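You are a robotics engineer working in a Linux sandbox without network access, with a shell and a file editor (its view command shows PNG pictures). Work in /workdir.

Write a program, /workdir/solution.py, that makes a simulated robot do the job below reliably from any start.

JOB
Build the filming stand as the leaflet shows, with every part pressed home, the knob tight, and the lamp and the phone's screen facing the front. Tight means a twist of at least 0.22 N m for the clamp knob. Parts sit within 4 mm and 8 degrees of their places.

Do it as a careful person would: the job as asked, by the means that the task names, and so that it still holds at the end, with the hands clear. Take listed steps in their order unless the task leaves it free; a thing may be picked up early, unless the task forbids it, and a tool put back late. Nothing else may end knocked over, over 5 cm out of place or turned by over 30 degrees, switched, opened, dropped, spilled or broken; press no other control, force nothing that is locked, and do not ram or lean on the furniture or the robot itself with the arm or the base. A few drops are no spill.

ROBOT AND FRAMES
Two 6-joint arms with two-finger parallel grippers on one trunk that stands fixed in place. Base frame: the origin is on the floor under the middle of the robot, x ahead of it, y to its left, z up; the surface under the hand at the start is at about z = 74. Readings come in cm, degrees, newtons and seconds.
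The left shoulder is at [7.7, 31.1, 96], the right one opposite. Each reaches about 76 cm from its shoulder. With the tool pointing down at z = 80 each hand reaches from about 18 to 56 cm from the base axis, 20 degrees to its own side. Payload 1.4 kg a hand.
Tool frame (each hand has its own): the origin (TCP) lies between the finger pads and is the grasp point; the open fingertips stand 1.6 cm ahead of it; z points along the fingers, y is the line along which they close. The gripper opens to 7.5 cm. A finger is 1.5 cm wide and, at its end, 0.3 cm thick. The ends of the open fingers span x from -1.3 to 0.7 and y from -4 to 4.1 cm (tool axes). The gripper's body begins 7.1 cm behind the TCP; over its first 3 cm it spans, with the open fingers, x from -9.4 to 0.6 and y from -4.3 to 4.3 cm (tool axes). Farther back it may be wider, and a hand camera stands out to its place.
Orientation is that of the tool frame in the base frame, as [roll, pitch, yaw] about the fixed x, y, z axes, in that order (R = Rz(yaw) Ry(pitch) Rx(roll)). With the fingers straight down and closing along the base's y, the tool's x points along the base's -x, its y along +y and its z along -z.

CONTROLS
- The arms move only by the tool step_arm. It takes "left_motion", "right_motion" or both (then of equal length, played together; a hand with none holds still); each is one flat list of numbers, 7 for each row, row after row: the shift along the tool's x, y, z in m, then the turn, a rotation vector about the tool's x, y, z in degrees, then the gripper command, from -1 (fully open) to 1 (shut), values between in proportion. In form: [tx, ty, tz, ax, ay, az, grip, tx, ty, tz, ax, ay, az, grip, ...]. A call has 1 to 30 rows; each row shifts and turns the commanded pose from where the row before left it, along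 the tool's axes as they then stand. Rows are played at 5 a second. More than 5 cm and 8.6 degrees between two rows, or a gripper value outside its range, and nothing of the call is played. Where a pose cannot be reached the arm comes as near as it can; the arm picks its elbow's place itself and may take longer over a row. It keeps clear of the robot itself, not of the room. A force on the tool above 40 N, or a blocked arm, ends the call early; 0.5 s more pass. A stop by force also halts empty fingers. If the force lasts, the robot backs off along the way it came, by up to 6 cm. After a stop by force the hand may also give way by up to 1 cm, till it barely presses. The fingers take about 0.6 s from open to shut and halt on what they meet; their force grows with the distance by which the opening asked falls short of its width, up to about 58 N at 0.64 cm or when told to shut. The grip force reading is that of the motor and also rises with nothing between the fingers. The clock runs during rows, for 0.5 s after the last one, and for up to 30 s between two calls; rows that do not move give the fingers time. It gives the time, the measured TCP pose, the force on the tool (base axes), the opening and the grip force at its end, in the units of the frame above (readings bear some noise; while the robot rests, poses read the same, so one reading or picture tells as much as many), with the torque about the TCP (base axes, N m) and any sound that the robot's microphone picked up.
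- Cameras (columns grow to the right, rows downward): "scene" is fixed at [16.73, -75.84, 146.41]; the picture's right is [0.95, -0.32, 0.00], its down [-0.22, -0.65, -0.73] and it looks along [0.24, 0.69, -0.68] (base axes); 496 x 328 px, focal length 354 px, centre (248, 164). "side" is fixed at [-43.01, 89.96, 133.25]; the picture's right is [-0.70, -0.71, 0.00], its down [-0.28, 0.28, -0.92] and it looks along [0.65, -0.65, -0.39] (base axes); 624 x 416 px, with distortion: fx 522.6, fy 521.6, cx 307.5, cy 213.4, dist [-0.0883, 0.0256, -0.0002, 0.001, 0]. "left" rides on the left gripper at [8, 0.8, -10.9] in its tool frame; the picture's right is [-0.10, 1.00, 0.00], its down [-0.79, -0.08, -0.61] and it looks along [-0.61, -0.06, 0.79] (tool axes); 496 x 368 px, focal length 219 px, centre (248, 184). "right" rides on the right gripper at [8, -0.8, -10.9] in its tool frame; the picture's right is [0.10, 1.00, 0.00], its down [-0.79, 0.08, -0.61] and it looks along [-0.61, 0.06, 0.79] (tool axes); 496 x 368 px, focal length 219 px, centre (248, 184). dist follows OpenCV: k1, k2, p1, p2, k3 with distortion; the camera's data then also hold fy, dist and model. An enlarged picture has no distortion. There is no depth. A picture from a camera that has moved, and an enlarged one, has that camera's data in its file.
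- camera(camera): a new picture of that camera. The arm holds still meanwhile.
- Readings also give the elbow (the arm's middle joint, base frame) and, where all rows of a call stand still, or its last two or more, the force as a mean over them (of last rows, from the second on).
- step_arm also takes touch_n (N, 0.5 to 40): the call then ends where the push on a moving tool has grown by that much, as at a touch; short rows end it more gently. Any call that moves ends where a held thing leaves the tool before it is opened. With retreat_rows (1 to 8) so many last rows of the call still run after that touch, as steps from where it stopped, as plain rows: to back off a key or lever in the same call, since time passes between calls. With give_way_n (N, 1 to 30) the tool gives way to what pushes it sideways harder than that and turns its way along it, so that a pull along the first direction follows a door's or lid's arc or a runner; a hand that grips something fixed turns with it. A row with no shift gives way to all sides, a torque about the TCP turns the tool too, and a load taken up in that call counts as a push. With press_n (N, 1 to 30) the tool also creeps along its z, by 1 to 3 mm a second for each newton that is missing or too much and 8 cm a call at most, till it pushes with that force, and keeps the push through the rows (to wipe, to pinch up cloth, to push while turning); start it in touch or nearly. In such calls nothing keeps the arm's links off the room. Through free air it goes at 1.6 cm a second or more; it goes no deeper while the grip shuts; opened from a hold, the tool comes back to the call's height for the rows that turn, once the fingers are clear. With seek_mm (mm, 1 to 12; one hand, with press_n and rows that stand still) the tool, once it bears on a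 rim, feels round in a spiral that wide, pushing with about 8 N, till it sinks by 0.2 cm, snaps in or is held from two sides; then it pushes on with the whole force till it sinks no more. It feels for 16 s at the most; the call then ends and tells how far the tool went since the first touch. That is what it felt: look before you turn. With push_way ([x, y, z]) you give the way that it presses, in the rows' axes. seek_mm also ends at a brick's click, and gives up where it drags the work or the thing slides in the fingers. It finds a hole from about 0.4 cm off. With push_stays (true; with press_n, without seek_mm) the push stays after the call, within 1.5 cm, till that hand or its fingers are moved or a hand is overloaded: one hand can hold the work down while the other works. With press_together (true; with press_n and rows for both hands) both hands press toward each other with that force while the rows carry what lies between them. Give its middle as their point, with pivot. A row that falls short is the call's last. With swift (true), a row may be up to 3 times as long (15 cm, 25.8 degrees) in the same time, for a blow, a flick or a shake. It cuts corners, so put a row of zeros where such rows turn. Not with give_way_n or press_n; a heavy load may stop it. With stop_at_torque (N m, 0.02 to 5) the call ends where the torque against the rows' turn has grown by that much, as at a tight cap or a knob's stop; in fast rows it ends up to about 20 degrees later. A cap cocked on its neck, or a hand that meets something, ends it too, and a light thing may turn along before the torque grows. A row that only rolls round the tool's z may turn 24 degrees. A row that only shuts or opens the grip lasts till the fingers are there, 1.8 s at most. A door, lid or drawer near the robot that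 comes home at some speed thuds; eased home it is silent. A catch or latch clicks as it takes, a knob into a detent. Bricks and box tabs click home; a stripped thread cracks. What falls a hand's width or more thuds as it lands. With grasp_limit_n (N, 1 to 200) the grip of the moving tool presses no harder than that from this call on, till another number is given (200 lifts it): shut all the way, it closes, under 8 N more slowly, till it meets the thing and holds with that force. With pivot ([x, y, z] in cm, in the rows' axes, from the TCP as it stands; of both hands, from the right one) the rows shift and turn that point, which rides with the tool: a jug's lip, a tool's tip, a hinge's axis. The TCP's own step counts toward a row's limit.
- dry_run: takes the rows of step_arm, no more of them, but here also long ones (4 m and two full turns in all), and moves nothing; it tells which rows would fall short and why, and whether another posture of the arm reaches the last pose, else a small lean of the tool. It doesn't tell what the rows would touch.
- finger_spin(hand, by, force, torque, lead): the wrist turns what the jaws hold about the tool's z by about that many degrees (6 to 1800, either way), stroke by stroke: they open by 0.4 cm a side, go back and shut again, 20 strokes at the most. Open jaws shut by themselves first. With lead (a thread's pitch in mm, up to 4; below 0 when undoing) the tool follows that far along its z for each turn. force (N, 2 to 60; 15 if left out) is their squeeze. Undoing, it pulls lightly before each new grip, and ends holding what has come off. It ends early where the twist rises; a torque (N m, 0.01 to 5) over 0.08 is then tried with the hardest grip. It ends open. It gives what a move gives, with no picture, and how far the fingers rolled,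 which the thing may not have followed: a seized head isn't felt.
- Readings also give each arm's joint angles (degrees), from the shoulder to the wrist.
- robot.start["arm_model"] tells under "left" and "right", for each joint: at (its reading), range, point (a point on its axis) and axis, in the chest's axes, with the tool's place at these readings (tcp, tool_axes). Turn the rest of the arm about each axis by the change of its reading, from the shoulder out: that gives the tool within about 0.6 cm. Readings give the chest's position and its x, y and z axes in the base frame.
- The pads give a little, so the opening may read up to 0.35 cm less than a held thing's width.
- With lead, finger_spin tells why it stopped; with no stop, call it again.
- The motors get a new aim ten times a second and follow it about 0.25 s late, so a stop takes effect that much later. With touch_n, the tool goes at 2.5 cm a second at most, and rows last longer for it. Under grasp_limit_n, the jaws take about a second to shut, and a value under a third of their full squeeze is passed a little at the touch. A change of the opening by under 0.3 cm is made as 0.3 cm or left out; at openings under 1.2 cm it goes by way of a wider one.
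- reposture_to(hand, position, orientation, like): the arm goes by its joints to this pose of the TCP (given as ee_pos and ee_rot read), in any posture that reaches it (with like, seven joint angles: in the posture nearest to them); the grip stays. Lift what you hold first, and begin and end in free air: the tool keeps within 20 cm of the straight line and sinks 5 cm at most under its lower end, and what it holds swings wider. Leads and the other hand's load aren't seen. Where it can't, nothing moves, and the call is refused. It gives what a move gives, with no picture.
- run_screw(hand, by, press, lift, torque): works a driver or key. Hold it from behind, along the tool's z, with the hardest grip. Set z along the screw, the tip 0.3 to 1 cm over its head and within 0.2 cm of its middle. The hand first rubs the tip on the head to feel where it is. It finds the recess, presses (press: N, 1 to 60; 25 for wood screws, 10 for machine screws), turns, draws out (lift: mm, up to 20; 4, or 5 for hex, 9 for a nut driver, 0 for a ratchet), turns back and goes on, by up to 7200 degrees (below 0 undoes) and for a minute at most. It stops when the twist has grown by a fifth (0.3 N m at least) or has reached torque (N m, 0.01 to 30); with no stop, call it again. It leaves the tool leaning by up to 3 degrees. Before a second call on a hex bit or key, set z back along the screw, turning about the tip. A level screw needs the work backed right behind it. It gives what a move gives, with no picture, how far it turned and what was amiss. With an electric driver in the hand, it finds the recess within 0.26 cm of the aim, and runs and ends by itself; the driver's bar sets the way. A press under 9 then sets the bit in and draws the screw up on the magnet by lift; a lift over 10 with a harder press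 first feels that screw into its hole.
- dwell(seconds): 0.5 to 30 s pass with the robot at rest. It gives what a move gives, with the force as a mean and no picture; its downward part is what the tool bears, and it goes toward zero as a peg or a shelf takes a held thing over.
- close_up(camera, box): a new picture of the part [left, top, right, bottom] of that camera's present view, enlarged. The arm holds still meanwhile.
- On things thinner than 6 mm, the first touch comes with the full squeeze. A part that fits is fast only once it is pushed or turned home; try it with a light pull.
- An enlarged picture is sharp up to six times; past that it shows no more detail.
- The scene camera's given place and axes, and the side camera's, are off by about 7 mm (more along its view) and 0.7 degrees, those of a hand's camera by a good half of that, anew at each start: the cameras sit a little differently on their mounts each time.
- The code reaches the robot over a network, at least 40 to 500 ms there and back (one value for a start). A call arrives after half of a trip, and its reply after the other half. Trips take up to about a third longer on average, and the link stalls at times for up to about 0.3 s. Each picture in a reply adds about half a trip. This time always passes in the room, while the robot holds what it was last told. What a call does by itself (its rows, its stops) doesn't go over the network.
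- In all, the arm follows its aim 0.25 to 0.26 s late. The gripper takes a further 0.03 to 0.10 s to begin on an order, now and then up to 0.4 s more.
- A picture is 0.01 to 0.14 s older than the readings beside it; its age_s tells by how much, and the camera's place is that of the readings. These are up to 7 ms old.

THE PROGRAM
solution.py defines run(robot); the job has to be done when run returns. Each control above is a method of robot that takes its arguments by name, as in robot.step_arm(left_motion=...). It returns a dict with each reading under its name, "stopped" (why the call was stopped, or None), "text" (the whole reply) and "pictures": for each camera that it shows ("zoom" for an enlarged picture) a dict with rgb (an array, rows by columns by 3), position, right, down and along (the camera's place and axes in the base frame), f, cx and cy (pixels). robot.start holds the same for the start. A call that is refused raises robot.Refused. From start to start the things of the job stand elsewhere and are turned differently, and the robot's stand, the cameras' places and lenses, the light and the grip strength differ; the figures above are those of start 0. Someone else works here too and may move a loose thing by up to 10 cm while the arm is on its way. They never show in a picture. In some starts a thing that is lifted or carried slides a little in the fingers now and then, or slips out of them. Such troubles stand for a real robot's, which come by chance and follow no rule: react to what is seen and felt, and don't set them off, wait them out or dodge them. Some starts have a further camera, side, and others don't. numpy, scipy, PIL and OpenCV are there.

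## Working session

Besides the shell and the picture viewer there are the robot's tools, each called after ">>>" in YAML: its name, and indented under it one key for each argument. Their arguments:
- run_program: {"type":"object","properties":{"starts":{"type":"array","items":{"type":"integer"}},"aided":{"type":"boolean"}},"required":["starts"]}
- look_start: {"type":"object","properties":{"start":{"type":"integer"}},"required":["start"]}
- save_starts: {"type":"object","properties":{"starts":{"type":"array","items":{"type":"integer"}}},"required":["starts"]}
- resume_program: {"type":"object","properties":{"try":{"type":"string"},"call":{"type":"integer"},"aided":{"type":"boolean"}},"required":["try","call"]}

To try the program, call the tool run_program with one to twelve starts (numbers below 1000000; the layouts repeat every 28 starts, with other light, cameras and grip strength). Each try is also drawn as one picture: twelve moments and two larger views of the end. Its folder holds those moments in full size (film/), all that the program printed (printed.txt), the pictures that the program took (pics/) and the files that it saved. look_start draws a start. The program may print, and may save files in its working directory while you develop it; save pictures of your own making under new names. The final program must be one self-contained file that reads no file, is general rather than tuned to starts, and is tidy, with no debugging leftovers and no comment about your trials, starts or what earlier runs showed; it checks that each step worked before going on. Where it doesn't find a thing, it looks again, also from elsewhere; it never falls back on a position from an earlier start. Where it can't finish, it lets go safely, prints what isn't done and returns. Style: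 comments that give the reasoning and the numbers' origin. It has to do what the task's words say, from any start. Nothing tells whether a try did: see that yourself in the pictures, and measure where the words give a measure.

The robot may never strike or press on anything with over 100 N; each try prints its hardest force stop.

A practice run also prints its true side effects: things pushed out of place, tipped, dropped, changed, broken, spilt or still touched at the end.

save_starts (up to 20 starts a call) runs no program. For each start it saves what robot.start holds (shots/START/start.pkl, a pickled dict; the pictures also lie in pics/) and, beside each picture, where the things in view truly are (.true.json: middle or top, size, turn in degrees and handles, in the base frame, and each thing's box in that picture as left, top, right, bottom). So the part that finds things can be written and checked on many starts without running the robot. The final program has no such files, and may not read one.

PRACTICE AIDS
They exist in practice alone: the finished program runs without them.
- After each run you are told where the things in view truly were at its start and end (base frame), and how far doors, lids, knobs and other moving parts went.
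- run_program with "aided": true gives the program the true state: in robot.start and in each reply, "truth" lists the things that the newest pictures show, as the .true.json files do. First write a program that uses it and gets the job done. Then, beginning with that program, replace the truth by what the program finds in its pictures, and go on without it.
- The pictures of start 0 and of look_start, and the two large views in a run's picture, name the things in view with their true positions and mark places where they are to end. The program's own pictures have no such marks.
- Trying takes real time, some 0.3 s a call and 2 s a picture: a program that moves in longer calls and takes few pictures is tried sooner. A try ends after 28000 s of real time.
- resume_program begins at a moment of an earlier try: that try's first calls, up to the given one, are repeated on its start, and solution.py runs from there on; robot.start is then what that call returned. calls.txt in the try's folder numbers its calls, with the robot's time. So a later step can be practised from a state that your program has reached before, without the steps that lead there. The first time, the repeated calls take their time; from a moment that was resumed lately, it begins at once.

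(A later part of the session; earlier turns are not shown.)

```bash
cd /workdir; cat src/c_kinematics.py src/d_parts.py src/e_belief.py
```

```text
from b_vision import *

# --------------------------------------------------------------------------------------
# The arms' geometry, from robot.start["arm_model"]. Both arms are alike once joints 1, 5
# and 6 of the left one are counted the other way round, and joint 5 from its middle.
# --------------------------------------------------------------------------------------
SIDES = {"left": 1, "right": -1}
FOOT, SHOULDER, UPPER_ARM, FOREARM, WRIST, TOOL = (6, 30, 96), 2.0, 26.4, (-6.0, 24.5), 7.4, (4.4, 16.62)
LINKS = [shift(SHOULDER), shift(z=UPPER_ARM), shift(FOREARM[0], 0, FOREARM[1]), shift(z=WRIST), np.eye(4),
         shift(TOOL[0], 0, TOOL[1])]
AXES = (2, 1, 1, 1, 0, 2)
# Joint 1 and joint 3 are held to less than their range: clear of the trunk and of the stretched elbow.
LOW, HIGH = np.array([-110, -60, 28, -88, -88, -118.0]), np.array([110, 110, 170, 88, 88, 118.0])


def foot(side):
    return np.array(FOOT, float) * (1, SIDES[side], 1)


def chain(q, side):
    """Frames of the six links and of the tool, for one row of joint angles or many."""
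    q = np.radians(q)
    T, frames = pose(p=foot(side)), []
    for j, (axis, link) in enumerate(zip(AXES, LINKS)):
        a, b = (axis + 1) % 3, (axis + 2) % 3
        joint = np.tile(np.eye(4), q.shape[:-1] + (1, 1))
        joint[..., a, a] = joint[..., b, b] = np.cos(q[..., j])
        joint[..., b, a] = np.sin(q[..., j])
        joint[..., a, b] = -joint[..., b, a]
        frames.append(T @ joint)
        T = frames[-1] @ link
    return np.stack(frames + [T], -3)


def forward(q, side):
    return chain(q, side)[..., 6, :, :]


def inverse(T, side):
    """Joint angles for one tool pose or many (elbow up); a pose too far off gives a straight elbow."""
    wrist = T[..., :3, 3] - T[..., :3, 0] * TOOL[0] - T[..., :3, 2] * TOOL[1] - foot(side)
    q1 = np.arctan2(wrist[..., 1], wrist[..., 0])
    c, s = np.cos(q1)[..., None], np.sin(q1)[..., None]
    radial, sideways = c * T[..., 0, :3] + s * T[..., 1, :3], c * T[..., 1, :3] - s * T[..., 0, :3]
    pitch = np.arctan2(radial[..., 2], T[..., 2, 2]) % (2 * math.pi)
    r = np.hypot(wrist[..., 0], wrist[..., 1]) - SHOULDER - WRIST * np.sin(pitch)
    z = wrist[..., 2] - WRIST * np.cos(pitch)
    fore = math.hypot(*FOREARM)
    bend = np.arccos(np.clip((r * r + z * z - UPPER_ARM ** 2 - fore ** 2) / (2 * UPPER_ARM * fore), -1, 1))
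    q2 = np.arctan2(r, z) - np.arctan2(fore * np.sin(bend), UPPER_ARM + fore * np.cos(bend))
    q3 = bend - math.atan2(*FOREARM)
    q5, q6 = -np.arcsin(np.clip(sideways[..., 2], -1, 1)), np.arctan2(sideways[..., 0], sideways[..., 1])
    return np.degrees(np.stack([q1, q2, q3, pitch - q2 - q3, q5, q6], -1))


def leeway(q):
    """Degrees left to the nearest joint limit; below zero, the pose is out of reach."""
    return np.minimum(q - LOW, HIGH - q).min(-1)


def joint_axes(frames):
    return np.stack([frames[..., j, :3, axis] for j, axis in enumerate(AXES)], -2)


def joint_twists(frames, point):
    """Columns: the twist about the point that one degree of each joint gives."""
    axes = joint_axes(frames)
    return np.c_[cross(axes, point - frames[:6, :3, 3]), axes].T * math.pi / 180


def torques(frames, point, force):
    """N m on each joint from a force (N) at a point."""
    return (joint_axes(frames) * cross(point[..., None, :] - frames[..., :6, :3, 3], np.asarray(force, float))).sum(-1) / 100


def gravity_torques(frames, load=0.0):
    """N m on each joint, from rough link masses (link, centre, kg) and a load at the TCP."""
    masses = [(1, (0, 0, 13), 1.3), (2, (-5, 0, 12), 1.0), (3, (0, 0, 6), 0.5), (6, (-3, 0, -12), 0.9), (6, (0, 0, 0), load)]
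    return sum(torques(frames, frames[..., link, :3, :] @ np.r_[centre, 1], -9.81 * mass * Z) * (np.arange(6) <= link)
               for link, centre, mass in masses)


def euler_pose(position, angles):
    return shift(*position) @ turn(Z, angles[2]) @ turn(Y, angles[1]) @ turn(X, angles[0])


def euler_angles(T):
    return np.degrees([math.atan2(T[2, 1], T[2, 2]), -math.asin(T[2, 0]), math.atan2(T[1, 0], T[0, 0])])
from c_kinematics import *

# --------------------------------------------------------------------------------------
# The kit. Sizes are measured from enlarged pictures, to about 0.2 mm. Each thing's frame has
# its origin in the middle of its underside, z up as it sits in the stand, the front at -y.
# --------------------------------------------------------------------------------------
TABLE, BOARD = 74.0, 74.6  # heights of the table top and of the work board on it
PAD = 0.7                  # the middle of a grip lies this far ahead of the TCP, 0.8 cm from the fingertips


class Kind:
    """A sort of thing: its look, a plainer body for clearance, and how it can rest and be held.

    turns: its symmetry about z. rests: the directions of its own that can point down, of which
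    the first few (steady) are safe to put it down on. grips: (middle, closing axis, width, cost).
    """

    def __init__(self, name, solids, body=None, turns=1, rests=(-Z,), steady=1, grips=(), mass=0.03, squeeze=200):
        self.name, self.turns, self.grips, self.mass, self.squeeze = name, turns, grips, mass, squeeze
        size = np.ptp(np.vstack([s.corners for s in solids]), axis=0).max()
        self.shape, self.body = Shape(solids, 0.12 if size < 30 else 0.5), Shape(body or solids, None)
        self.symmetries = np.array([turn(Z, 360 * k / turns) for k in range(turns)])
        self.rests = [swing(unit(np.array(down, float)), -Z) for down in rests]
        self.rests = [shift(*-apply(R, self.shape.middle)[:2], -apply(R, self.shape.corners)[:, 2].min()) @ R
                      for R in self.rests]
        self.steady = self.rests[:steady]

    def probes(self):
        return surface(self.body.solids, max(0.6, self.body.reach / 9))[0]


def both_ways(middle, width, cost=0.0):
    return [(middle, X, width, cost), (middle, Y, width, cost)]


def all_round(height, width):
    return [((0, 0, height), turn(Z, angle)[:3, 0], width, 0.0) for angle in range(0, 180, 15)]


def stand_arm(name, length, colour):
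    bar = box(length - 2.89, 1.76, 0, 1.57, colour, ((length + 0.51) / 2, 0))
    return Kind(name, walls((3.39, 3.39), (2.11, 2.11), 0, 2, colour) + bar
                + walls((2.38, 2.38), (1.29, 1.29), 0, 1.99, colour, (length, 0)),
                box(3.4, 3.4, 0, 2, colour) + bar + box(2.4, 2.4, 0, 2, colour, (length, 0)),
                rests=[-Z, Z, (0.5 / length, 1, 0), (0.5 / length, -1, 0)], steady=4,
                grips=[((0, 0, 1.25), Y, 3.4, 0), ((3.9, 0, 1.15), Y, 1.76, 1.5), ((3.9, 0, 0.8), Z, 1.57, 3)])


def holed(wide, deep, holes):
    """A wooden block with the mouths of its holes (x, y, width, depth) drawn on top."""
    return box(wide, deep, 0, 2.2, "wood") + [box(w, d, 2.2, 2.21, "hole", (x, y))[0] for x, y, w, d in holes]


PEG = box(1.19, 1.19, 0, 1.4, "black", radius=0.05)
SOCKET, FRAME = (0, 2.5), (6.8, -3.4)

BASE = Kind("base", box(20, 14, 0, 1.2, "dark", radius=0.2) + walls((3.78, 3.78), (2.1, 2.1), 1.2, 3.4, "dark", SOCKET)
            + walls((3.8, 5.6), (3.2, 5.0), 1.2, 1.79, "dark", FRAME) + box(6.05, 1.82, 1.2, 1.22, "white", (-5.49, -5.4)),
            box(20, 14, 0, 1.2, "dark") + box(3.8, 3.8, 1.2, 3.4, "dark", SOCKET) + box(3.8, 5.6, 1.2, 1.8, "dark", FRAME),
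            grips=both_ways((*SOCKET, 2.4), 3.8), mass=0.6)
REMOTE = Kind("shutter remote", box(3.0, 4.8, 0, 1.56, "white", radius=0.28) + lathe([(0.91, 1.56), (0.91, 1.6)], "red"),
              box(3.0, 4.8, 0, 1.6, "white"), turns=2, rests=[-Z, X, Z], steady=2,
              grips=[((0, 0, 1.55), X, 3.0, 0), ((0, 0, 1.55), Y, 4.8, 0.5), ((0, 0, 1.1), X, 3.0, 0.5)])
COLUMN = Kind("column", box(1.95, 1.95, 0, 2.2, "metal") + box(3.17, 3.17, 2.2, 2.56, "metal")
              + box(1.95, 1.95, 2.56, 13.78, "metal") + lathe([(0.4, 13.78), (0.4, 15.6)], "metal", sides=12),
              box(1.96, 1.96, 0, 15.6, "metal") + box(3.2, 3.2, 2.2, 2.6, "metal"),
              turns=4, rests=[(1, 0, 0.054), -Z], mass=0.15,
              grips=[g for z, cost in ((6, 0.3), (8, 0), (10, 0.2), (12.4, 0.6)) for g in both_ways((0, 0, z), 2.0, cost)])
SLEEVE = Kind("sleeve", walls((3.17, 3.17), (2.11, 2.11), 0, 1.8, "black"), box(3.2, 3.2, 0, 1.8, "black"),
              turns=4, rests=[-Z, X], grips=both_ways((0, 0, 1.2), 3.2))
SHORT_ARM, LONG_ARM = stand_arm("short arm", 7.5, "red"), stand_arm("long arm", 11.5, "blue")
MEDIUM_ARM = stand_arm("medium arm", 8.0, "yellow")
KNOB = Kind("clamp knob", lathe([(1.82, 0), (1.82, 1.76), (1.62, 2.0)], "black"),
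            lathe([(1.87, 0), (1.87, 2.0)], "black", sides=12), turns=24, rests=[-Z, X, Z], steady=2, grips=all_round(1.2, 3.6))
CRADLE = Kind("cradle", PEG + box(15.6, 1.78, 1.4, 1.73, "light") + walls((15.6, 1.78), (15.0, 1.01), 1.73, 3.39, "light"),
              PEG + box(15.6, 1.8, 1.4, 3.4, "light"), turns=2, rests=[Y, Z], mass=0.05,
              grips=[((x, 0, 2.6), Y, 1.8, abs(x) / 4) for x in (0, -2.5, 2.5)]
              + [((x, 0.0, 2.4), Z, 2.0, abs(x) / 4) for x in (-2.6, 2.6, -3.6, 3.6)])
LAMP = Kind("lamp", PEG + box(2.18, 2.18, 1.4, 2.0, "black", radius=0.08) + box(6.4, 1.94, 2.0, 6.6, "black", radius=0.3)
            + box(5.8, 0.04, 2.28, 6.29, "led", (0, -0.99)),
            PEG + box(2.2, 2.2, 1.4, 2.0, "black") + box(6.4, 2.0, 2.0, 6.6, "black"),
            rests=[(0, 1, 0.02), (0, -1, 0.02), X, -X, Z], steady=2, mass=0.08,
            grips=[((0, 0, 4.6), Y, 2.0, 0), ((0, 0, 5.5), Y, 2.0, 0.2), ((0, 0, 4.3), X, 6.4, 0.6), ((0, 0, 5.2), X, 6.4, 0.7)])
MICROPHONE = Kind("microphone", PEG + box(2.2, 2.2, 1.4, 2.59, "black", radius=0.08)
                  + lathe([(0.8, 2.59), (0.8, 5.95), (0.65, 6.1)], "metal"),
                  PEG + box(2.2, 2.2, 1.4, 2.6, "black") + lathe([(0.85, 2.6), (0.85, 6.1)], "metal", sides=8),
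                  turns=4, rests=[(1, 0, 0.088)], grips=both_ways((0, 0, 2.3), 2.2) + both_ways((0, 0, 4.3), 1.6, 0.5))
PHONE = Kind("phone", box(14.8, 0.88, 0, 7.1, "purple", radius=0.35), rests=[Y, -Y], steady=0, mass=0.19,
             grips=[((0, 0, 5.2), Y, 0.9, 0), ((0, 0, 4.0), Y, 0.9, 0.2), ((0, 0, 3.55), Z, 7.1, 4)])
WINDSCREEN = Kind("windscreen", lathe([(1.48, 0), (1.645, 0.6), (1.645, 2.8), (1.31, 3.59), (0.59, 4.0)], "orange"),
                  lathe([(1.62, 0), (1.62, 3.2), (1.0, 4.0)], "orange", sides=12), turns=24, rests=[-Z, X],
                  grips=all_round(2.0, 3.1), mass=0.005, squeeze=12)
PHONE_BLOCK = Kind("phone block", holed(7, 18, [(-2, 0, 1.06, 15.2), (1.8, 0, 1.36, 1.36)]), box(7, 18, 0, 2.2, "wood"))
PARTS_BLOCK = Kind("parts block", holed(11, 19, [(-3, 7, 2.16, 2.16), (3, 0, 1.36, 1.36), (-3, -6, 1.36, 1.36)]),
                   box(11, 19, 0, 2.2, "wood"))
WORK_BOARD = Kind("work board", box(84, 35, 0, 0.6, "mat"), turns=2)


# --------------------------------------------------------------------------------------
# The hand, in the tool frame, from the description and from pictures of it.
# --------------------------------------------------------------------------------------
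def finger(side, opening, tip=1.33, grow=0.0):
    """Two wedges; the tips close a little ahead of the roots."""
    rings = [[(x, side * y, z) for x, y in ((front + grow, inner), (back - grow, inner),
                                             (front + grow, opening / 2 + thick + grow),
                                             (back - grow, opening / 2 + 0.8 * thick + grow))]
             for z, front, back, thick in ((tip, 0.62, -0.5, 0.29), (-1.2, 0.6, -2.9, 0.76), (-5.6, 0.8, -6.6, 2.39))
             for inner in [opening / 2 - 0.035 + 0.05 * (1.33 - z) - grow / 2]]
    return [Solid(rings[0] + rings[1], "black"), Solid(rings[1] + rings[2], "black")]


PALM = (box(10.2, 8.8, -9.5, -7.1, "black", (-4.4, 0)) + lathe([(3.2, -19), (3.2, -9.5)], "black", (-4.4, 0), 8)
        + box(9.6, 2.4, -13.0, -11.6, "black", (3.3, 0)) + box(3.6, 4.6, -14.2, -10.4, "black", (9.3, 0)))


@functools.lru_cache(None)
def hand_outline(opening, camera):
    """What the hand hides; its own camera is left out when that camera is the one that looks."""
    roots = box(9.3, opening + 4.9, -7.1, -5.6, "black", (-3.85, 0))
    return Shape(finger(1, opening, 1.42, 0.09) + finger(-1, opening, 1.42, 0.09) + roots + PALM[:4 if camera else 2], None)


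def hand_probes():
    """Small balls (x, y, z, radius, side) that cover the shut hand; side says which way a ball goes on opening."""
    tip, wedge = finger(1, 0, 1.5, 0.04)
    root = box(9.3, 2.2, -7.1, -5.6, "black", (-3.85, 1.3))
    rows = [np.c_[points * (1, side, 1), np.full(len(points), radius), np.full(len(points), side)]
            for solids, spacing, radius in (([tip], 0.7, 0.0), ([wedge] + root, 1.6, 0.3))
            for points in [surface(solids, spacing)[0]] for side in (1, -1)]
    palm = surface([Solid(s.corners - 0.3 * np.sign(s.corners - s.corners.mean(0)), "black") for s in PALM], 1.6)[0]
    return np.vstack(rows + [np.c_[palm, np.full(len(palm), 0.6), np.zeros(len(palm))]])


HAND = hand_probes()


def hand_points(opening):
    """The middles of these balls at one opening, or at each of many."""
    return HAND[:, :3] + np.multiply.outer(np.asarray(opening) / 2, np.outer(HAND[:, 4], Y))


# Larger balls (link, centre, radius) for the whole arm; link 6 is the tool.
ARM_BALLS = ([(1, (0, 0, z), 5.0) for z in (2, 9, 16, 24)] + [(2, (-5.5, 0, z), 4.8) for z in (3, 10, 17, 24)]
             + [(3, (0, 0, 6), 4.8), (3, (-4, 0, 7), 4.0)]
             + [(6, centre, radius) for centre, radius in (((-4.4, 0, -15), 4.0), ((-6, 0, -7), 6.0), ((-2, 0, -7), 6.0),
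                                                           ((-1, 0, -1.5), 4.2), ((3, 0, -12.3), 2.0), ((9.3, 0, -12.3), 2.8))])
BALL_RADII = np.array([radius for _, _, radius in ARM_BALLS])
LINK_BALLS = sum(link < 6 for link, _, _ in ARM_BALLS)


def arm_balls(frames):
    return np.stack([frames[..., link, :3, :3] @ np.array(centre, float) + frames[..., link, :3, 3]
                     for link, centre, _ in ARM_BALLS], -2)


# The beam, the shoulders and the pole, with the margin that the robot keeps from them (found with dry_run).
TRUNK = Shape(box(32.8, 87, 79.3, 85.9, "black") + box(12, 12, 85, 170, "black")
              + [lathe([(6.2, 85), (6.2, 100)], "black", foot(side)[:2], 12)[0] for side in SIDES], None)
from d_parts import *

# --------------------------------------------------------------------------------------
# What is known, and how well. The arms read some degrees off and the cameras sit askew, so
# one Kalman filter holds their errors together with the places of all things. Each picture
# then corrects whichever of them is most in doubt.
# --------------------------------------------------------------------------------------
class Belief:
    def __init__(self):
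        self.x, self.P = np.zeros(0), np.zeros((0, 0))

    def add(self, cov):
        """New variables; returns their slot."""
        slot = slice(len(self.x), len(self.x) + len(cov))
        self.x, self.P = np.pad(self.x, (0, len(cov))), np.pad(self.P, (0, len(cov)))
        self.P[slot, slot] = cov
        return slot

    def zeros(self):
        return np.zeros((6, len(self.x)))

    def covariance(self, H):
        return H @ self.P @ H.T

    def define(self, slot, H, noise):
        """Let a slot's error be H times the present errors, plus some noise."""
        shared, own = H @ self.P, self.covariance(H) + noise
        self.x[slot], self.P[slot], self.P[:, slot] = 0, shared, shared.T
        self.P[slot, slot] = own

    def fade(self, slot, keep, cov):
        """Let a slot forget part of its value and tend back to its first covariance."""
        self.x[slot] *= keep
        self.P[slot] *= keep
        self.P[:, slot] *= keep
        self.P[slot, slot] += (1 - keep ** 2) * cov

    def update(self, H, information, evidence, floor):
        """Take in a measurement of H x in information form; it is never trusted beyond the floor."""
        gain = self.P @ H.T @ inv(np.eye(len(H)) + information @ (self.covariance(H) + floor))
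        self.x += gain @ evidence
        self.P -= gain @ information @ H @ self.P
        self.P = (self.P + self.P.T) / 2


def turned(T):
    """Carries a twist from a frame's own axes to its parent's."""
    return np.kron(np.eye(2), T[:3, :3])


class Room:
    """The parent of all frames that ride on nothing."""

    def __init__(self):
        self.belief, self.T = Belief(), np.eye(4)

    def jacobian(self, point):
        return self.belief.zeros()


class Frame:
    """A pose in a parent frame, known but for a small twist."""

    def __init__(self, parent, local, cov):
        self.belief, self.parent, self.anchor = parent.belief, parent, local
        self.slot = self.belief.add(cov)

    @property
    def local(self):
        return nudge(self.anchor, self.belief.x[self.slot])

    @property
    def T(self):
        return self.parent.T @ self.local

    def jacobian(self, point):
        """The twist about a point in the room that each of the filter's variables gives this frame."""
        H = self.parent.jacobian(point)
        H[:, self.slot] += lever(point - self.T[:3, 3]) @ turned(self.parent.T)
        return H

    def reset(self, parent, local, cov):
        """Start anew from a pose in a parent frame."""
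        self.parent, self.anchor = parent, local
        self.belief.define(self.slot, self.belief.zeros(), cov)

    def hand_to(self, parent):
        """Ride on another frame from now on, from the same pose and with the same doubts."""
        T = self.T
        H = turned(parent.T).T @ (self.jacobian(T[:3, 3]) - parent.jacobian(T[:3, 3]))
        self.belief.define(self.slot, H, 0)
        self.parent, self.anchor = parent, inv(parent.T) @ T

    def loosen(self, cov):
        """It may have moved in its parent frame by this much."""
        self.belief.P[self.slot, self.slot] += cov


class Thing(Frame):
    def __init__(self, kind, parent, local, cov):
        super().__init__(parent, local, cov)
        self.kind, self.name = kind, kind.name

    @property
    def middle(self):
        return apply(self.T, self.kind.shape.middle)
```

```bash
cd /workdir; cat src/f_arm.py src/g_bench.py
```

```text
from e_belief import *

# --------------------------------------------------------------------------------------
# One arm. Its joints are springs with dry friction, so it is commanded joint by joint: a
# moving joint is led by its friction, and a force is asked for as a stretch of the springs.
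# The figures are per joint, measured by moving the arm to and fro and pressing on the table.
# --------------------------------------------------------------------------------------
FRICTION = np.array([0.55, 1.08, 0.98, 0.9, 0.8, 0.95])  # degrees of stretch at which a joint slips
SAG = np.array([0, 0.12, 0.05, 0.1, 0.07, 0])            # the middle of that band
STIFFNESS = np.radians([80, 80, 80, 10, 10, 10])         # N m for each degree of stretch
FLEX = np.array([0, 0.05, 0.02, 0.5, 0.7, 0.45])         # unread degrees for each N m of load
BACKLASH = np.array([0.16, 0.06, 0.02, 0.045, 0.05, 0.04])
WOBBLE = np.eye(6) * 0.1 ** 2                            # what these leave unexplained
WIDEST = 7.5


class Trouble(Exception):
    """A step did not go as planned."""


def camera_pose(picture):
    u, _, v = np.linalg.svd(np.array([picture["right"], picture["down"], picture["along"]]).T)
    return pose(u @ v, picture["position"])


class Arm:
    """Also the frame of its tool. Joint angles are always those that the motors read."""

    def __init__(self, robot, side, room):
        self.robot, self.side, self.belief = robot, side, room.belief
        self.offsets = self.belief.add(np.diag([0.4, 0.5, 0.5, 2.5, 1.0, 1.8]) ** 2)
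        self.flex = self.belief.add(np.diag(0.3 * FLEX + 0.01) ** 2)
        self.wobble = self.belief.add(WOBBLE)
        self.root = Frame(room, shift(*foot(side)), spread(1.0, 0.3, 0.4, 0.4, 0.7, 0.1))
        self.load, self.opening, self.slack, self.heard = None, WIDEST, np.zeros(6), []
        self.q = inverse(self._read_pose(robot.start), side)
        self.take(robot.start)
        self.mount = inv(self._read_pose(robot.start)) @ camera_pose(robot.start["pictures"][side])
        self.eye = Frame(self, self.mount, spread(0.4, 0.3, 0.45, 0.3, 0.3, 0.3))
        self.aim = None  # the commanded joint angles, while they are known

    # ---- where the arm truly is

    def _weight(self, q):
        return gravity_torques(chain(q, self.side), self.load.kind.mass if self.load else 0.0)

    def _error(self, q):
        x = self.belief.x
        return x[self.offsets] + x[self.wobble] + (FLEX + x[self.flex]) * self._weight(q) - self.slack

    def frames(self, q):
        return self.root.T @ shift(*-foot(self.side)) @ chain(q + self._error(q), self.side)

    def joints(self, T, rough=False):
        """The readings at which the tool truly has this pose (or each of many)."""
        q = inverse(shift(*foot(self.side)) @ inv(self.root.T) @ T, self.side)
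        return q - (self.belief.x[self.offsets] if rough else self._error(q))

    @property
    def T(self):
        key = self.q.tobytes(), self.slack.tobytes(), self.belief.x[:self.root.slot.stop].tobytes(), self.load
        if getattr(self, "_key", None) != key:
            self._key, self._frames = key, self.frames(self.q)
        return self._frames[6]

    def jacobian(self, point):
        H, J = self.root.jacobian(point), joint_twists(self.frames(self.q), point)
        H[:, self.offsets], H[:, self.wobble], H[:, self.flex] = J, J, J * self._weight(self.q)
        return H

    # ---- readings

    def _read_pose(self, reply):
        return euler_pose(reply[self.side + "_ee_pos"], reply[self.side + "_ee_rot"])

    def take(self, reply, way=()):
        self.reply, self.width = reply, reply[self.side + "_width"]
        if "heard" in reply:
            self.heard.append(str(reply["heard"]))
        self.moved_to(self._read_pose(reply), way)

    def moved_to(self, read_pose, way=()):
        """Note new readings; the way there tells on which side of its backlash each joint lies."""
        q = inverse(read_pose, self.side)
        self.slack = np.clip(self.slack + q - self.q, -BACKLASH, BACKLASH)
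        for passed in way:
            self.slack = np.where(np.abs(q - passed) > 0.8, BACKLASH * np.sign(q - passed), self.slack)
        self.belief.fade(self.wobble, math.exp(-norm(q - self.q) / 40), WOBBLE)
        self.q = q

    # ---- commands

    def resync(self):
        """Make the command known again, and free of any push, by commanding the pose that is read."""
        T = forward(self.rest(self.q), self.side)
        try:
            self.take(self.robot.reposture_to(hand=self.side, position=T[:3, 3].tolist(), orientation=euler_angles(T).tolist()))
            self.aim = inverse(T, self.side)
        except self.robot.Refused:
            self.aim = self.rest(self.q)

    def rest(self, q, force=(0, 0, 0)):
        """The command under which the arm stays at q, bears its load and exerts a force at the TCP."""
        frames = chain(q, self.side)
        weight = 9.81 * self.load.kind.mass if self.load else 0.0
        return q + SAG + torques(frames, frames[..., 6, :3, 3], np.asarray(force) + weight * Z) / STIFFNESS

    def play(self, aims, **options):
        """Command these joint angles, one row each. False if the robot stopped short."""
        if self.aim is None:
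            self.resync()
        poses = forward(np.vstack([self.aim, aims]), self.side)
        steps = []
        for A, B in zip(poses, poses[1:]):
            far, angle = apart(A, B)
            between_rows = slide(A, B, max(1, math.ceil(max(far / 4.8, angle / 8.3))))
            steps += list(inv(between_rows[:-1]) @ between_rows[1:])
        grip = 1 - 2 * self.opening / WIDEST
        rows = [[*D[:3, 3] / 100, *np.degrees(rotvec(D[:3, :3])), grip] for D in steps]
        way = [self.q] + list(aims[:-3])
        for first in range(0, len(rows), 30):
            reply = self.robot.step_arm(**{self.side + "_motion": np.ravel(rows[first:first + 30]).tolist()}, **options)
            self.take(reply, way if first + 30 >= len(rows) else ())
            if reply["stopped"] or any("out of reach" in key for key in reply):
                self.aim = None
                return False
        self.aim = None if "press_n" in options else np.array(aims[-1])
        return True

    def follow(self, way, speed=1.0, force=(0, 0, 0), **options):
        """Go through joint waypoints, easing in and out; at speed 1 a row is 3.5 cm or 6 degrees."""
        way = np.vstack([self.q, way])
        poses = forward(way, self.side)
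        lengths = [max(far / 3.5, angle / 6, np.abs(b - a).max() / 6) + 1e-6
                   for a, b, A, B in zip(way, way[1:], poses, poses[1:]) for far, angle in [apart(A, B)]]
        marks, stops = np.r_[0, np.cumsum(lengths)], [0.0]
        while stops[-1] < marks[-1]:
            done = stops[-1]
            stops.append(done + min(speed, 0.25 + 0.6 * done, 0.08 + 0.4 * (marks[-1] - done)))
        Q = np.array([np.interp(stops, marks, joint) for joint in way.T]).T
        # A joint is led only while it has further to go than its shortest slip.
        pace = np.diff(Q, axis=0)
        lead = 0.8 * FRICTION * np.sign(pace) * (np.abs(pace) > 0.01) * (np.ptp(Q, axis=0) > 0.25)
        return self.play(self.rest(Q[1:], force) + lead, **options)

    def line(self, T, speed=0.4, **options):
        """Take the tool to a pose on a straight line."""
        return self.follow(self.joints(slide(self.T, T, 1 + int(apart(self.T, T)[0]))[1:]), speed, **options)

    def settle(self, T, point, allowed, tries=6):
        """Bring the tool to a pose. allowed: the covariance of a harmless error about the point.

        A joint slips by no less than 0.3 degrees and stops some 0.12 degrees from its aim, so
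        each try moves only those few joints that promise the smallest error.
        """
        weights = inv(np.linalg.cholesky(allowed))
        boost = np.zeros(6)
        for _ in range(tries + 1):
            error = weights @ lever(point - self.T[:3, 3]) @ between(self.T, T)
            if norm(error) < 1 or _ == tries:
                break
            J = weights @ joint_twists(self.frames(self.q), point)
            best = norm(error) ** 2, np.zeros(6)
            for chosen in map(np.array, itertools.product((0, 1), repeat=6)):
                step = np.linalg.solve((J * chosen).T @ (J * chosen) + 0.01 * np.eye(6), (J * chosen).T @ error)
                step = np.sign(step) * np.maximum(np.abs(step), 0.3) * chosen
                left = norm(J @ step - error) ** 2 + ((0.12 * J * chosen) ** 2).sum()
                best = min(best, (left, step), key=lambda option: option[0])
            step, before = best[1], self.q
            if not step.any():
                break
            self.play([self.rest(self.q + step) + np.sign(step) * (0.8 * FRICTION + boost)] * 2)
            boost = np.where((step != 0) & (np.abs(self.q - before) < 0.1), boost + 0.15, 0)
        return norm(error)

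    def grip(self, opening, squeeze=200):
        self.opening = float(np.clip(opening, 0, WIDEST))
        return self.play([self.rest(self.q)], grasp_limit_n=squeeze)
from f_arm import *

# --------------------------------------------------------------------------------------
# The workplace as a whole: looking at things, and finding a free way among them.
# --------------------------------------------------------------------------------------
class Bench:
    def __init__(self, robot):
        self.robot, self.room, self.things = robot, Room(), []
        self.belief, self.reserved = self.room.belief, []
        self.arms = {side: Arm(robot, side, self.room) for side in SIDES}
        self.lenses = robot.start["pictures"]
        self.eyes = {name: self.arms[name].eye if name in SIDES else
                     Frame(self.room, camera_pose(picture), spread(0.8, 0.8, 0.8, 0.6, 0.6, 0.6))
                     for name, picture in self.lenses.items()}

    def add(self, kind, T, cov):
        self.things.append(Thing(kind, self.room, T, cov))
        return self.things[-1]

    @property
    def board(self):
        return next(t for t in self.things if t.kind is WORK_BOARD)

    def other(self, arm):
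        return next(a for a in self.arms.values() if a is not arm)

    # ---- looking

    def view(self, name, picture):
        """Wrap a picture with its camera and with what the robot hides in it."""
        arm = self.arms.get(name)
        if arm:
            arm.moved_to(camera_pose(picture) @ inv(arm.mount))
        covers = [(hand_outline(round(a.width, 1), a is not arm), inv(self.eyes[name].T) @ a.T) for a in self.arms.values()]
        balls = [ball for a in self.arms.values() if a is not arm
                 for ball in zip(arm_balls(a.frames(a.q))[:LINK_BALLS], BALL_RADII)]
        view = View(picture, self.eyes[name].T, covers, balls)
        view.eye = self.eyes[name]
        return view

    def picture(self, name, points=None, margin=1.0):
        """A new picture, enlarged round some points with a margin in cm."""
        lens = View(self.lenses[name], self.eyes[name].T)
        if points is None:
            half, middle = lens.size / 2, lens.size / 2
        else:
            pixels = np.clip(lens.project(points), 0, lens.size)
            near = max(np.linalg.norm(points - lens.camera[:3, 3], axis=1).min(), 5)
            half = np.ptp(pixels, axis=0) / 2 + margin * lens.f / near
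            # An enlarged picture is sharp up to six times.
            half = lens.size / 2 * np.clip((half / (lens.size / 2)).max(), 1 / 6, 1)
            middle = np.clip((pixels.min(0) + pixels.max(0)) / 2, half, lens.size - half)
        corners = [int(round(v)) for v in (*(middle - half), *(middle + half))]
        return self.view(name, self.robot.close_up(camera=name, box=corners)["pictures"]["zoom"])

    def hiders(self, *but):
        return [(t.kind.body, t.T) for t in self.things if t not in but and t.kind is not WORK_BOARD]

    def observe(self, view, thing, least=0.35):
        """Fit a thing in a view and, if enough of its edges are there, believe it. Returns the fit."""
        T, view.camera = thing.T, view.eye.T
        H = thing.jacobian(T[:3, 3]) - view.eye.jacobian(T[:3, 3])
        # However sharp the picture, the shapes and the lens are true to 0.15 mm across, 0.4 % in range.
        sight = thing.middle - view.camera[:3, 3]
        floor = spread(0.015, 0.015, 0.015, 0.15, 0.15, 0.15)
        floor[:3, :3] += 0.004 ** 2 * np.outer(sight, sight)
        prior = self.belief.covariance(H) + floor
        others = [(t.kind.shape, t.T) for t in self.things if t is not thing and t.kind is not WORK_BOARD]
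        result = fit([view], [(thing.kind.shape, np.eye(4))], T, prior, others)
        if result.support >= least:
            self.belief.update(H, result.information, (result.information + inv(prior)) @ between(T, result.T), floor)
        return result

    def calibrate_eye(self, arm):
        """Find where the hand's camera truly sits, from the fingers in its picture."""
        fingers = Shape(finger(1, arm.width) + finger(-1, arm.width))
        view = self.picture(arm.side, apply(arm.T, fingers.corners[fingers.corners[:, 2] > -2]), 1.5)
        view.covers = []
        T = arm.T
        H = arm.jacobian(T[:3, 3]) - arm.eye.jacobian(T[:3, 3])
        floor = spread(0.03, 0.02, 0.05, 0.3, 0.3, 0.3)
        prior = self.belief.covariance(H) + floor
        result = fit([view], [(fingers, np.eye(4))], T, prior)
        if result.support > 0.4:
            self.belief.update(H, result.information, (result.information + inv(prior)) @ between(T, result.T), floor)
        return result

    # ---- clearance

    def obstacles(self, *but):
        return [(t.kind.body, t.T) for t in self.things if t not in but and not isinstance(t.parent, Arm)]

    def gaps(self, points, radii, obstacles, table=True):
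        """For each row of balls: the least distance to the table and the obstacles, up to 4 cm."""
        gap = np.minimum((points[..., 2] - radii - TABLE).min(-1), 4.0) if table else np.full(len(points), 4.0)
        low, high = points.min(-2), points.max(-2)
        for shape, T in obstacles:
            corners = apply(T, shape.corners)
            lower, upper = corners.min(0) - 4 - radii.max(), corners.max(0) + 4 + radii.max()
            rows = np.flatnonzero(((high > lower) & (low < upper)).all(-1))
            row, ball = np.nonzero(((points[rows] > lower) & (points[rows] < upper)).all(-1))
            if len(row):
                np.minimum.at(gap, rows[row], shape.distance(apply(inv(T), points[rows[row], ball])) - radii[ball])
        return gap

    def hand_gaps(self, tools, opening, obstacles):
        return self.gaps(apply(tools, hand_points(opening)), HAND[:, 3], obstacles + [(TRUNK, np.eye(4))])

    def thing_gaps(self, kind, poses, obstacles):
        return self.gaps(apply(poses, kind.probes), np.zeros(len(kind.probes)), obstacles)

    def arm_gaps(self, arm, frames, obstacles, other=True):
        """The links against the things and the trunk, and the whole arm against the other arm."""
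        balls = arm_balls(frames)
        gap = np.minimum(self.gaps(balls[:, :LINK_BALLS], BALL_RADII[:LINK_BALLS], obstacles),
                         (TRUNK.distance(balls[:, 6:LINK_BALLS]) - BALL_RADII[6:LINK_BALLS]).min(-1) + 1)
        if other:
            theirs = arm_balls(self.other(arm).frames(self.other(arm).q))
            apart_by = np.linalg.norm(balls[:, :, None] - theirs, axis=-1) - BALL_RADII[:, None] - BALL_RADII
            gap = np.minimum(gap, apart_by.min((1, 2)) - 3)
        return gap

    def clearance(self, arm, Q):
        frames, obstacles = arm.frames(Q), self.obstacles()
        gap = np.minimum(self.arm_gaps(arm, frames, obstacles), self.hand_gaps(frames[:, 6], max(arm.width, arm.opening), obstacles))
        if arm.load:
            gap = np.minimum(gap, self.thing_gaps(arm.load.kind, frames[:, 6] @ arm.load.local, obstacles))
        return gap

    # ---- going places

    def route(self, arm, goal):
        """Joint waypoints to the goal that keep 2 cm clear, or near the ends as clear as these are."""
        ends = np.array([arm.q, goal])
        tools, end_gaps = arm.frames(ends)[:, 6], self.clearance(arm, ends)

        def lifted(end, height):
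            return np.clip(arm.joints(shift(z=max(0, height - tools[end, 2, 3])) @ tools[end]), LOW + 1, HIGH - 1)

        def candidates():
            yield []
            for rise in (3, 6, 9, 13, 17, 22):
                height = tools[:, 2, 3].min() + rise
                yield [lifted(0, height), lifted(1, height)]
            for rise in (2, 5, 9):
                height = tools[:, 2, 3].max() + rise
                yield [lifted(0, height), lifted(1, height)]
            for attempt in range(120):
                up = [lifted(end, tools[end, 2, 3] + RANDOM.uniform(0, 14)) for end in (0, 1)]
                via = (up[0] + up[1]) / 2 + (RANDOM.normal(size=6) * (8, 8, 10, 15, 10, 25) - (0, 8, 5, 0, 0, 0)) * (0.4 + attempt / 70)
                yield [up[0], np.clip(via, LOW + 1, HIGH - 1), up[1]]

        best = -np.inf, None
        for vias in candidates():
            way = np.array([arm.q, *vias, goal])
            marks = np.r_[0, np.cumsum(np.abs(np.diff(way, axis=0)) @ (0.7, 0.6, 0.6, 0.4, 0.3, 0.15) + 1e-6)]
            stops = np.linspace(0, marks[-1], 3 + int(marks[-1] / 2))
            Q = np.array([np.interp(stops, marks, joint) for joint in way.T]).T
            needed = np.minimum(2.0, np.minimum(end_gaps[0] + 0.08 * stops, end_gaps[1] + 0.08 * stops[::-1]) - 0.25)
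            spare = (self.clearance(arm, Q) - needed).min()
            if spare >= 0:
                return Q[1:]
            best = max(best, (spare, Q[1:]), key=lambda option: option[0])
        if best[0] < -1.0:
            raise Trouble(f"no free way for the {arm.side} arm")
        return best[1]

    def go(self, arm, T, speed=1.0):
        goal = arm.joints(T)
        if leeway(goal) < -1:
            raise Trouble(f"out of the {arm.side} arm's reach")
        if not arm.follow(self.route(arm, goal), speed):
            raise Trouble(f"the {arm.side} arm was stopped on its way")

    def park(self, arm):
        """Out to the arm's own side, where it is in the way of neither the other arm nor the cameras."""
        T = shift(*foot(arm.side)) @ turn(Z, 50 * SIDES[arm.side]) @ shift(24, 0, 4) @ turn(Y, 180)
        if apart(arm.T, T)[0] > 4:
            self.go(arm, T)
```

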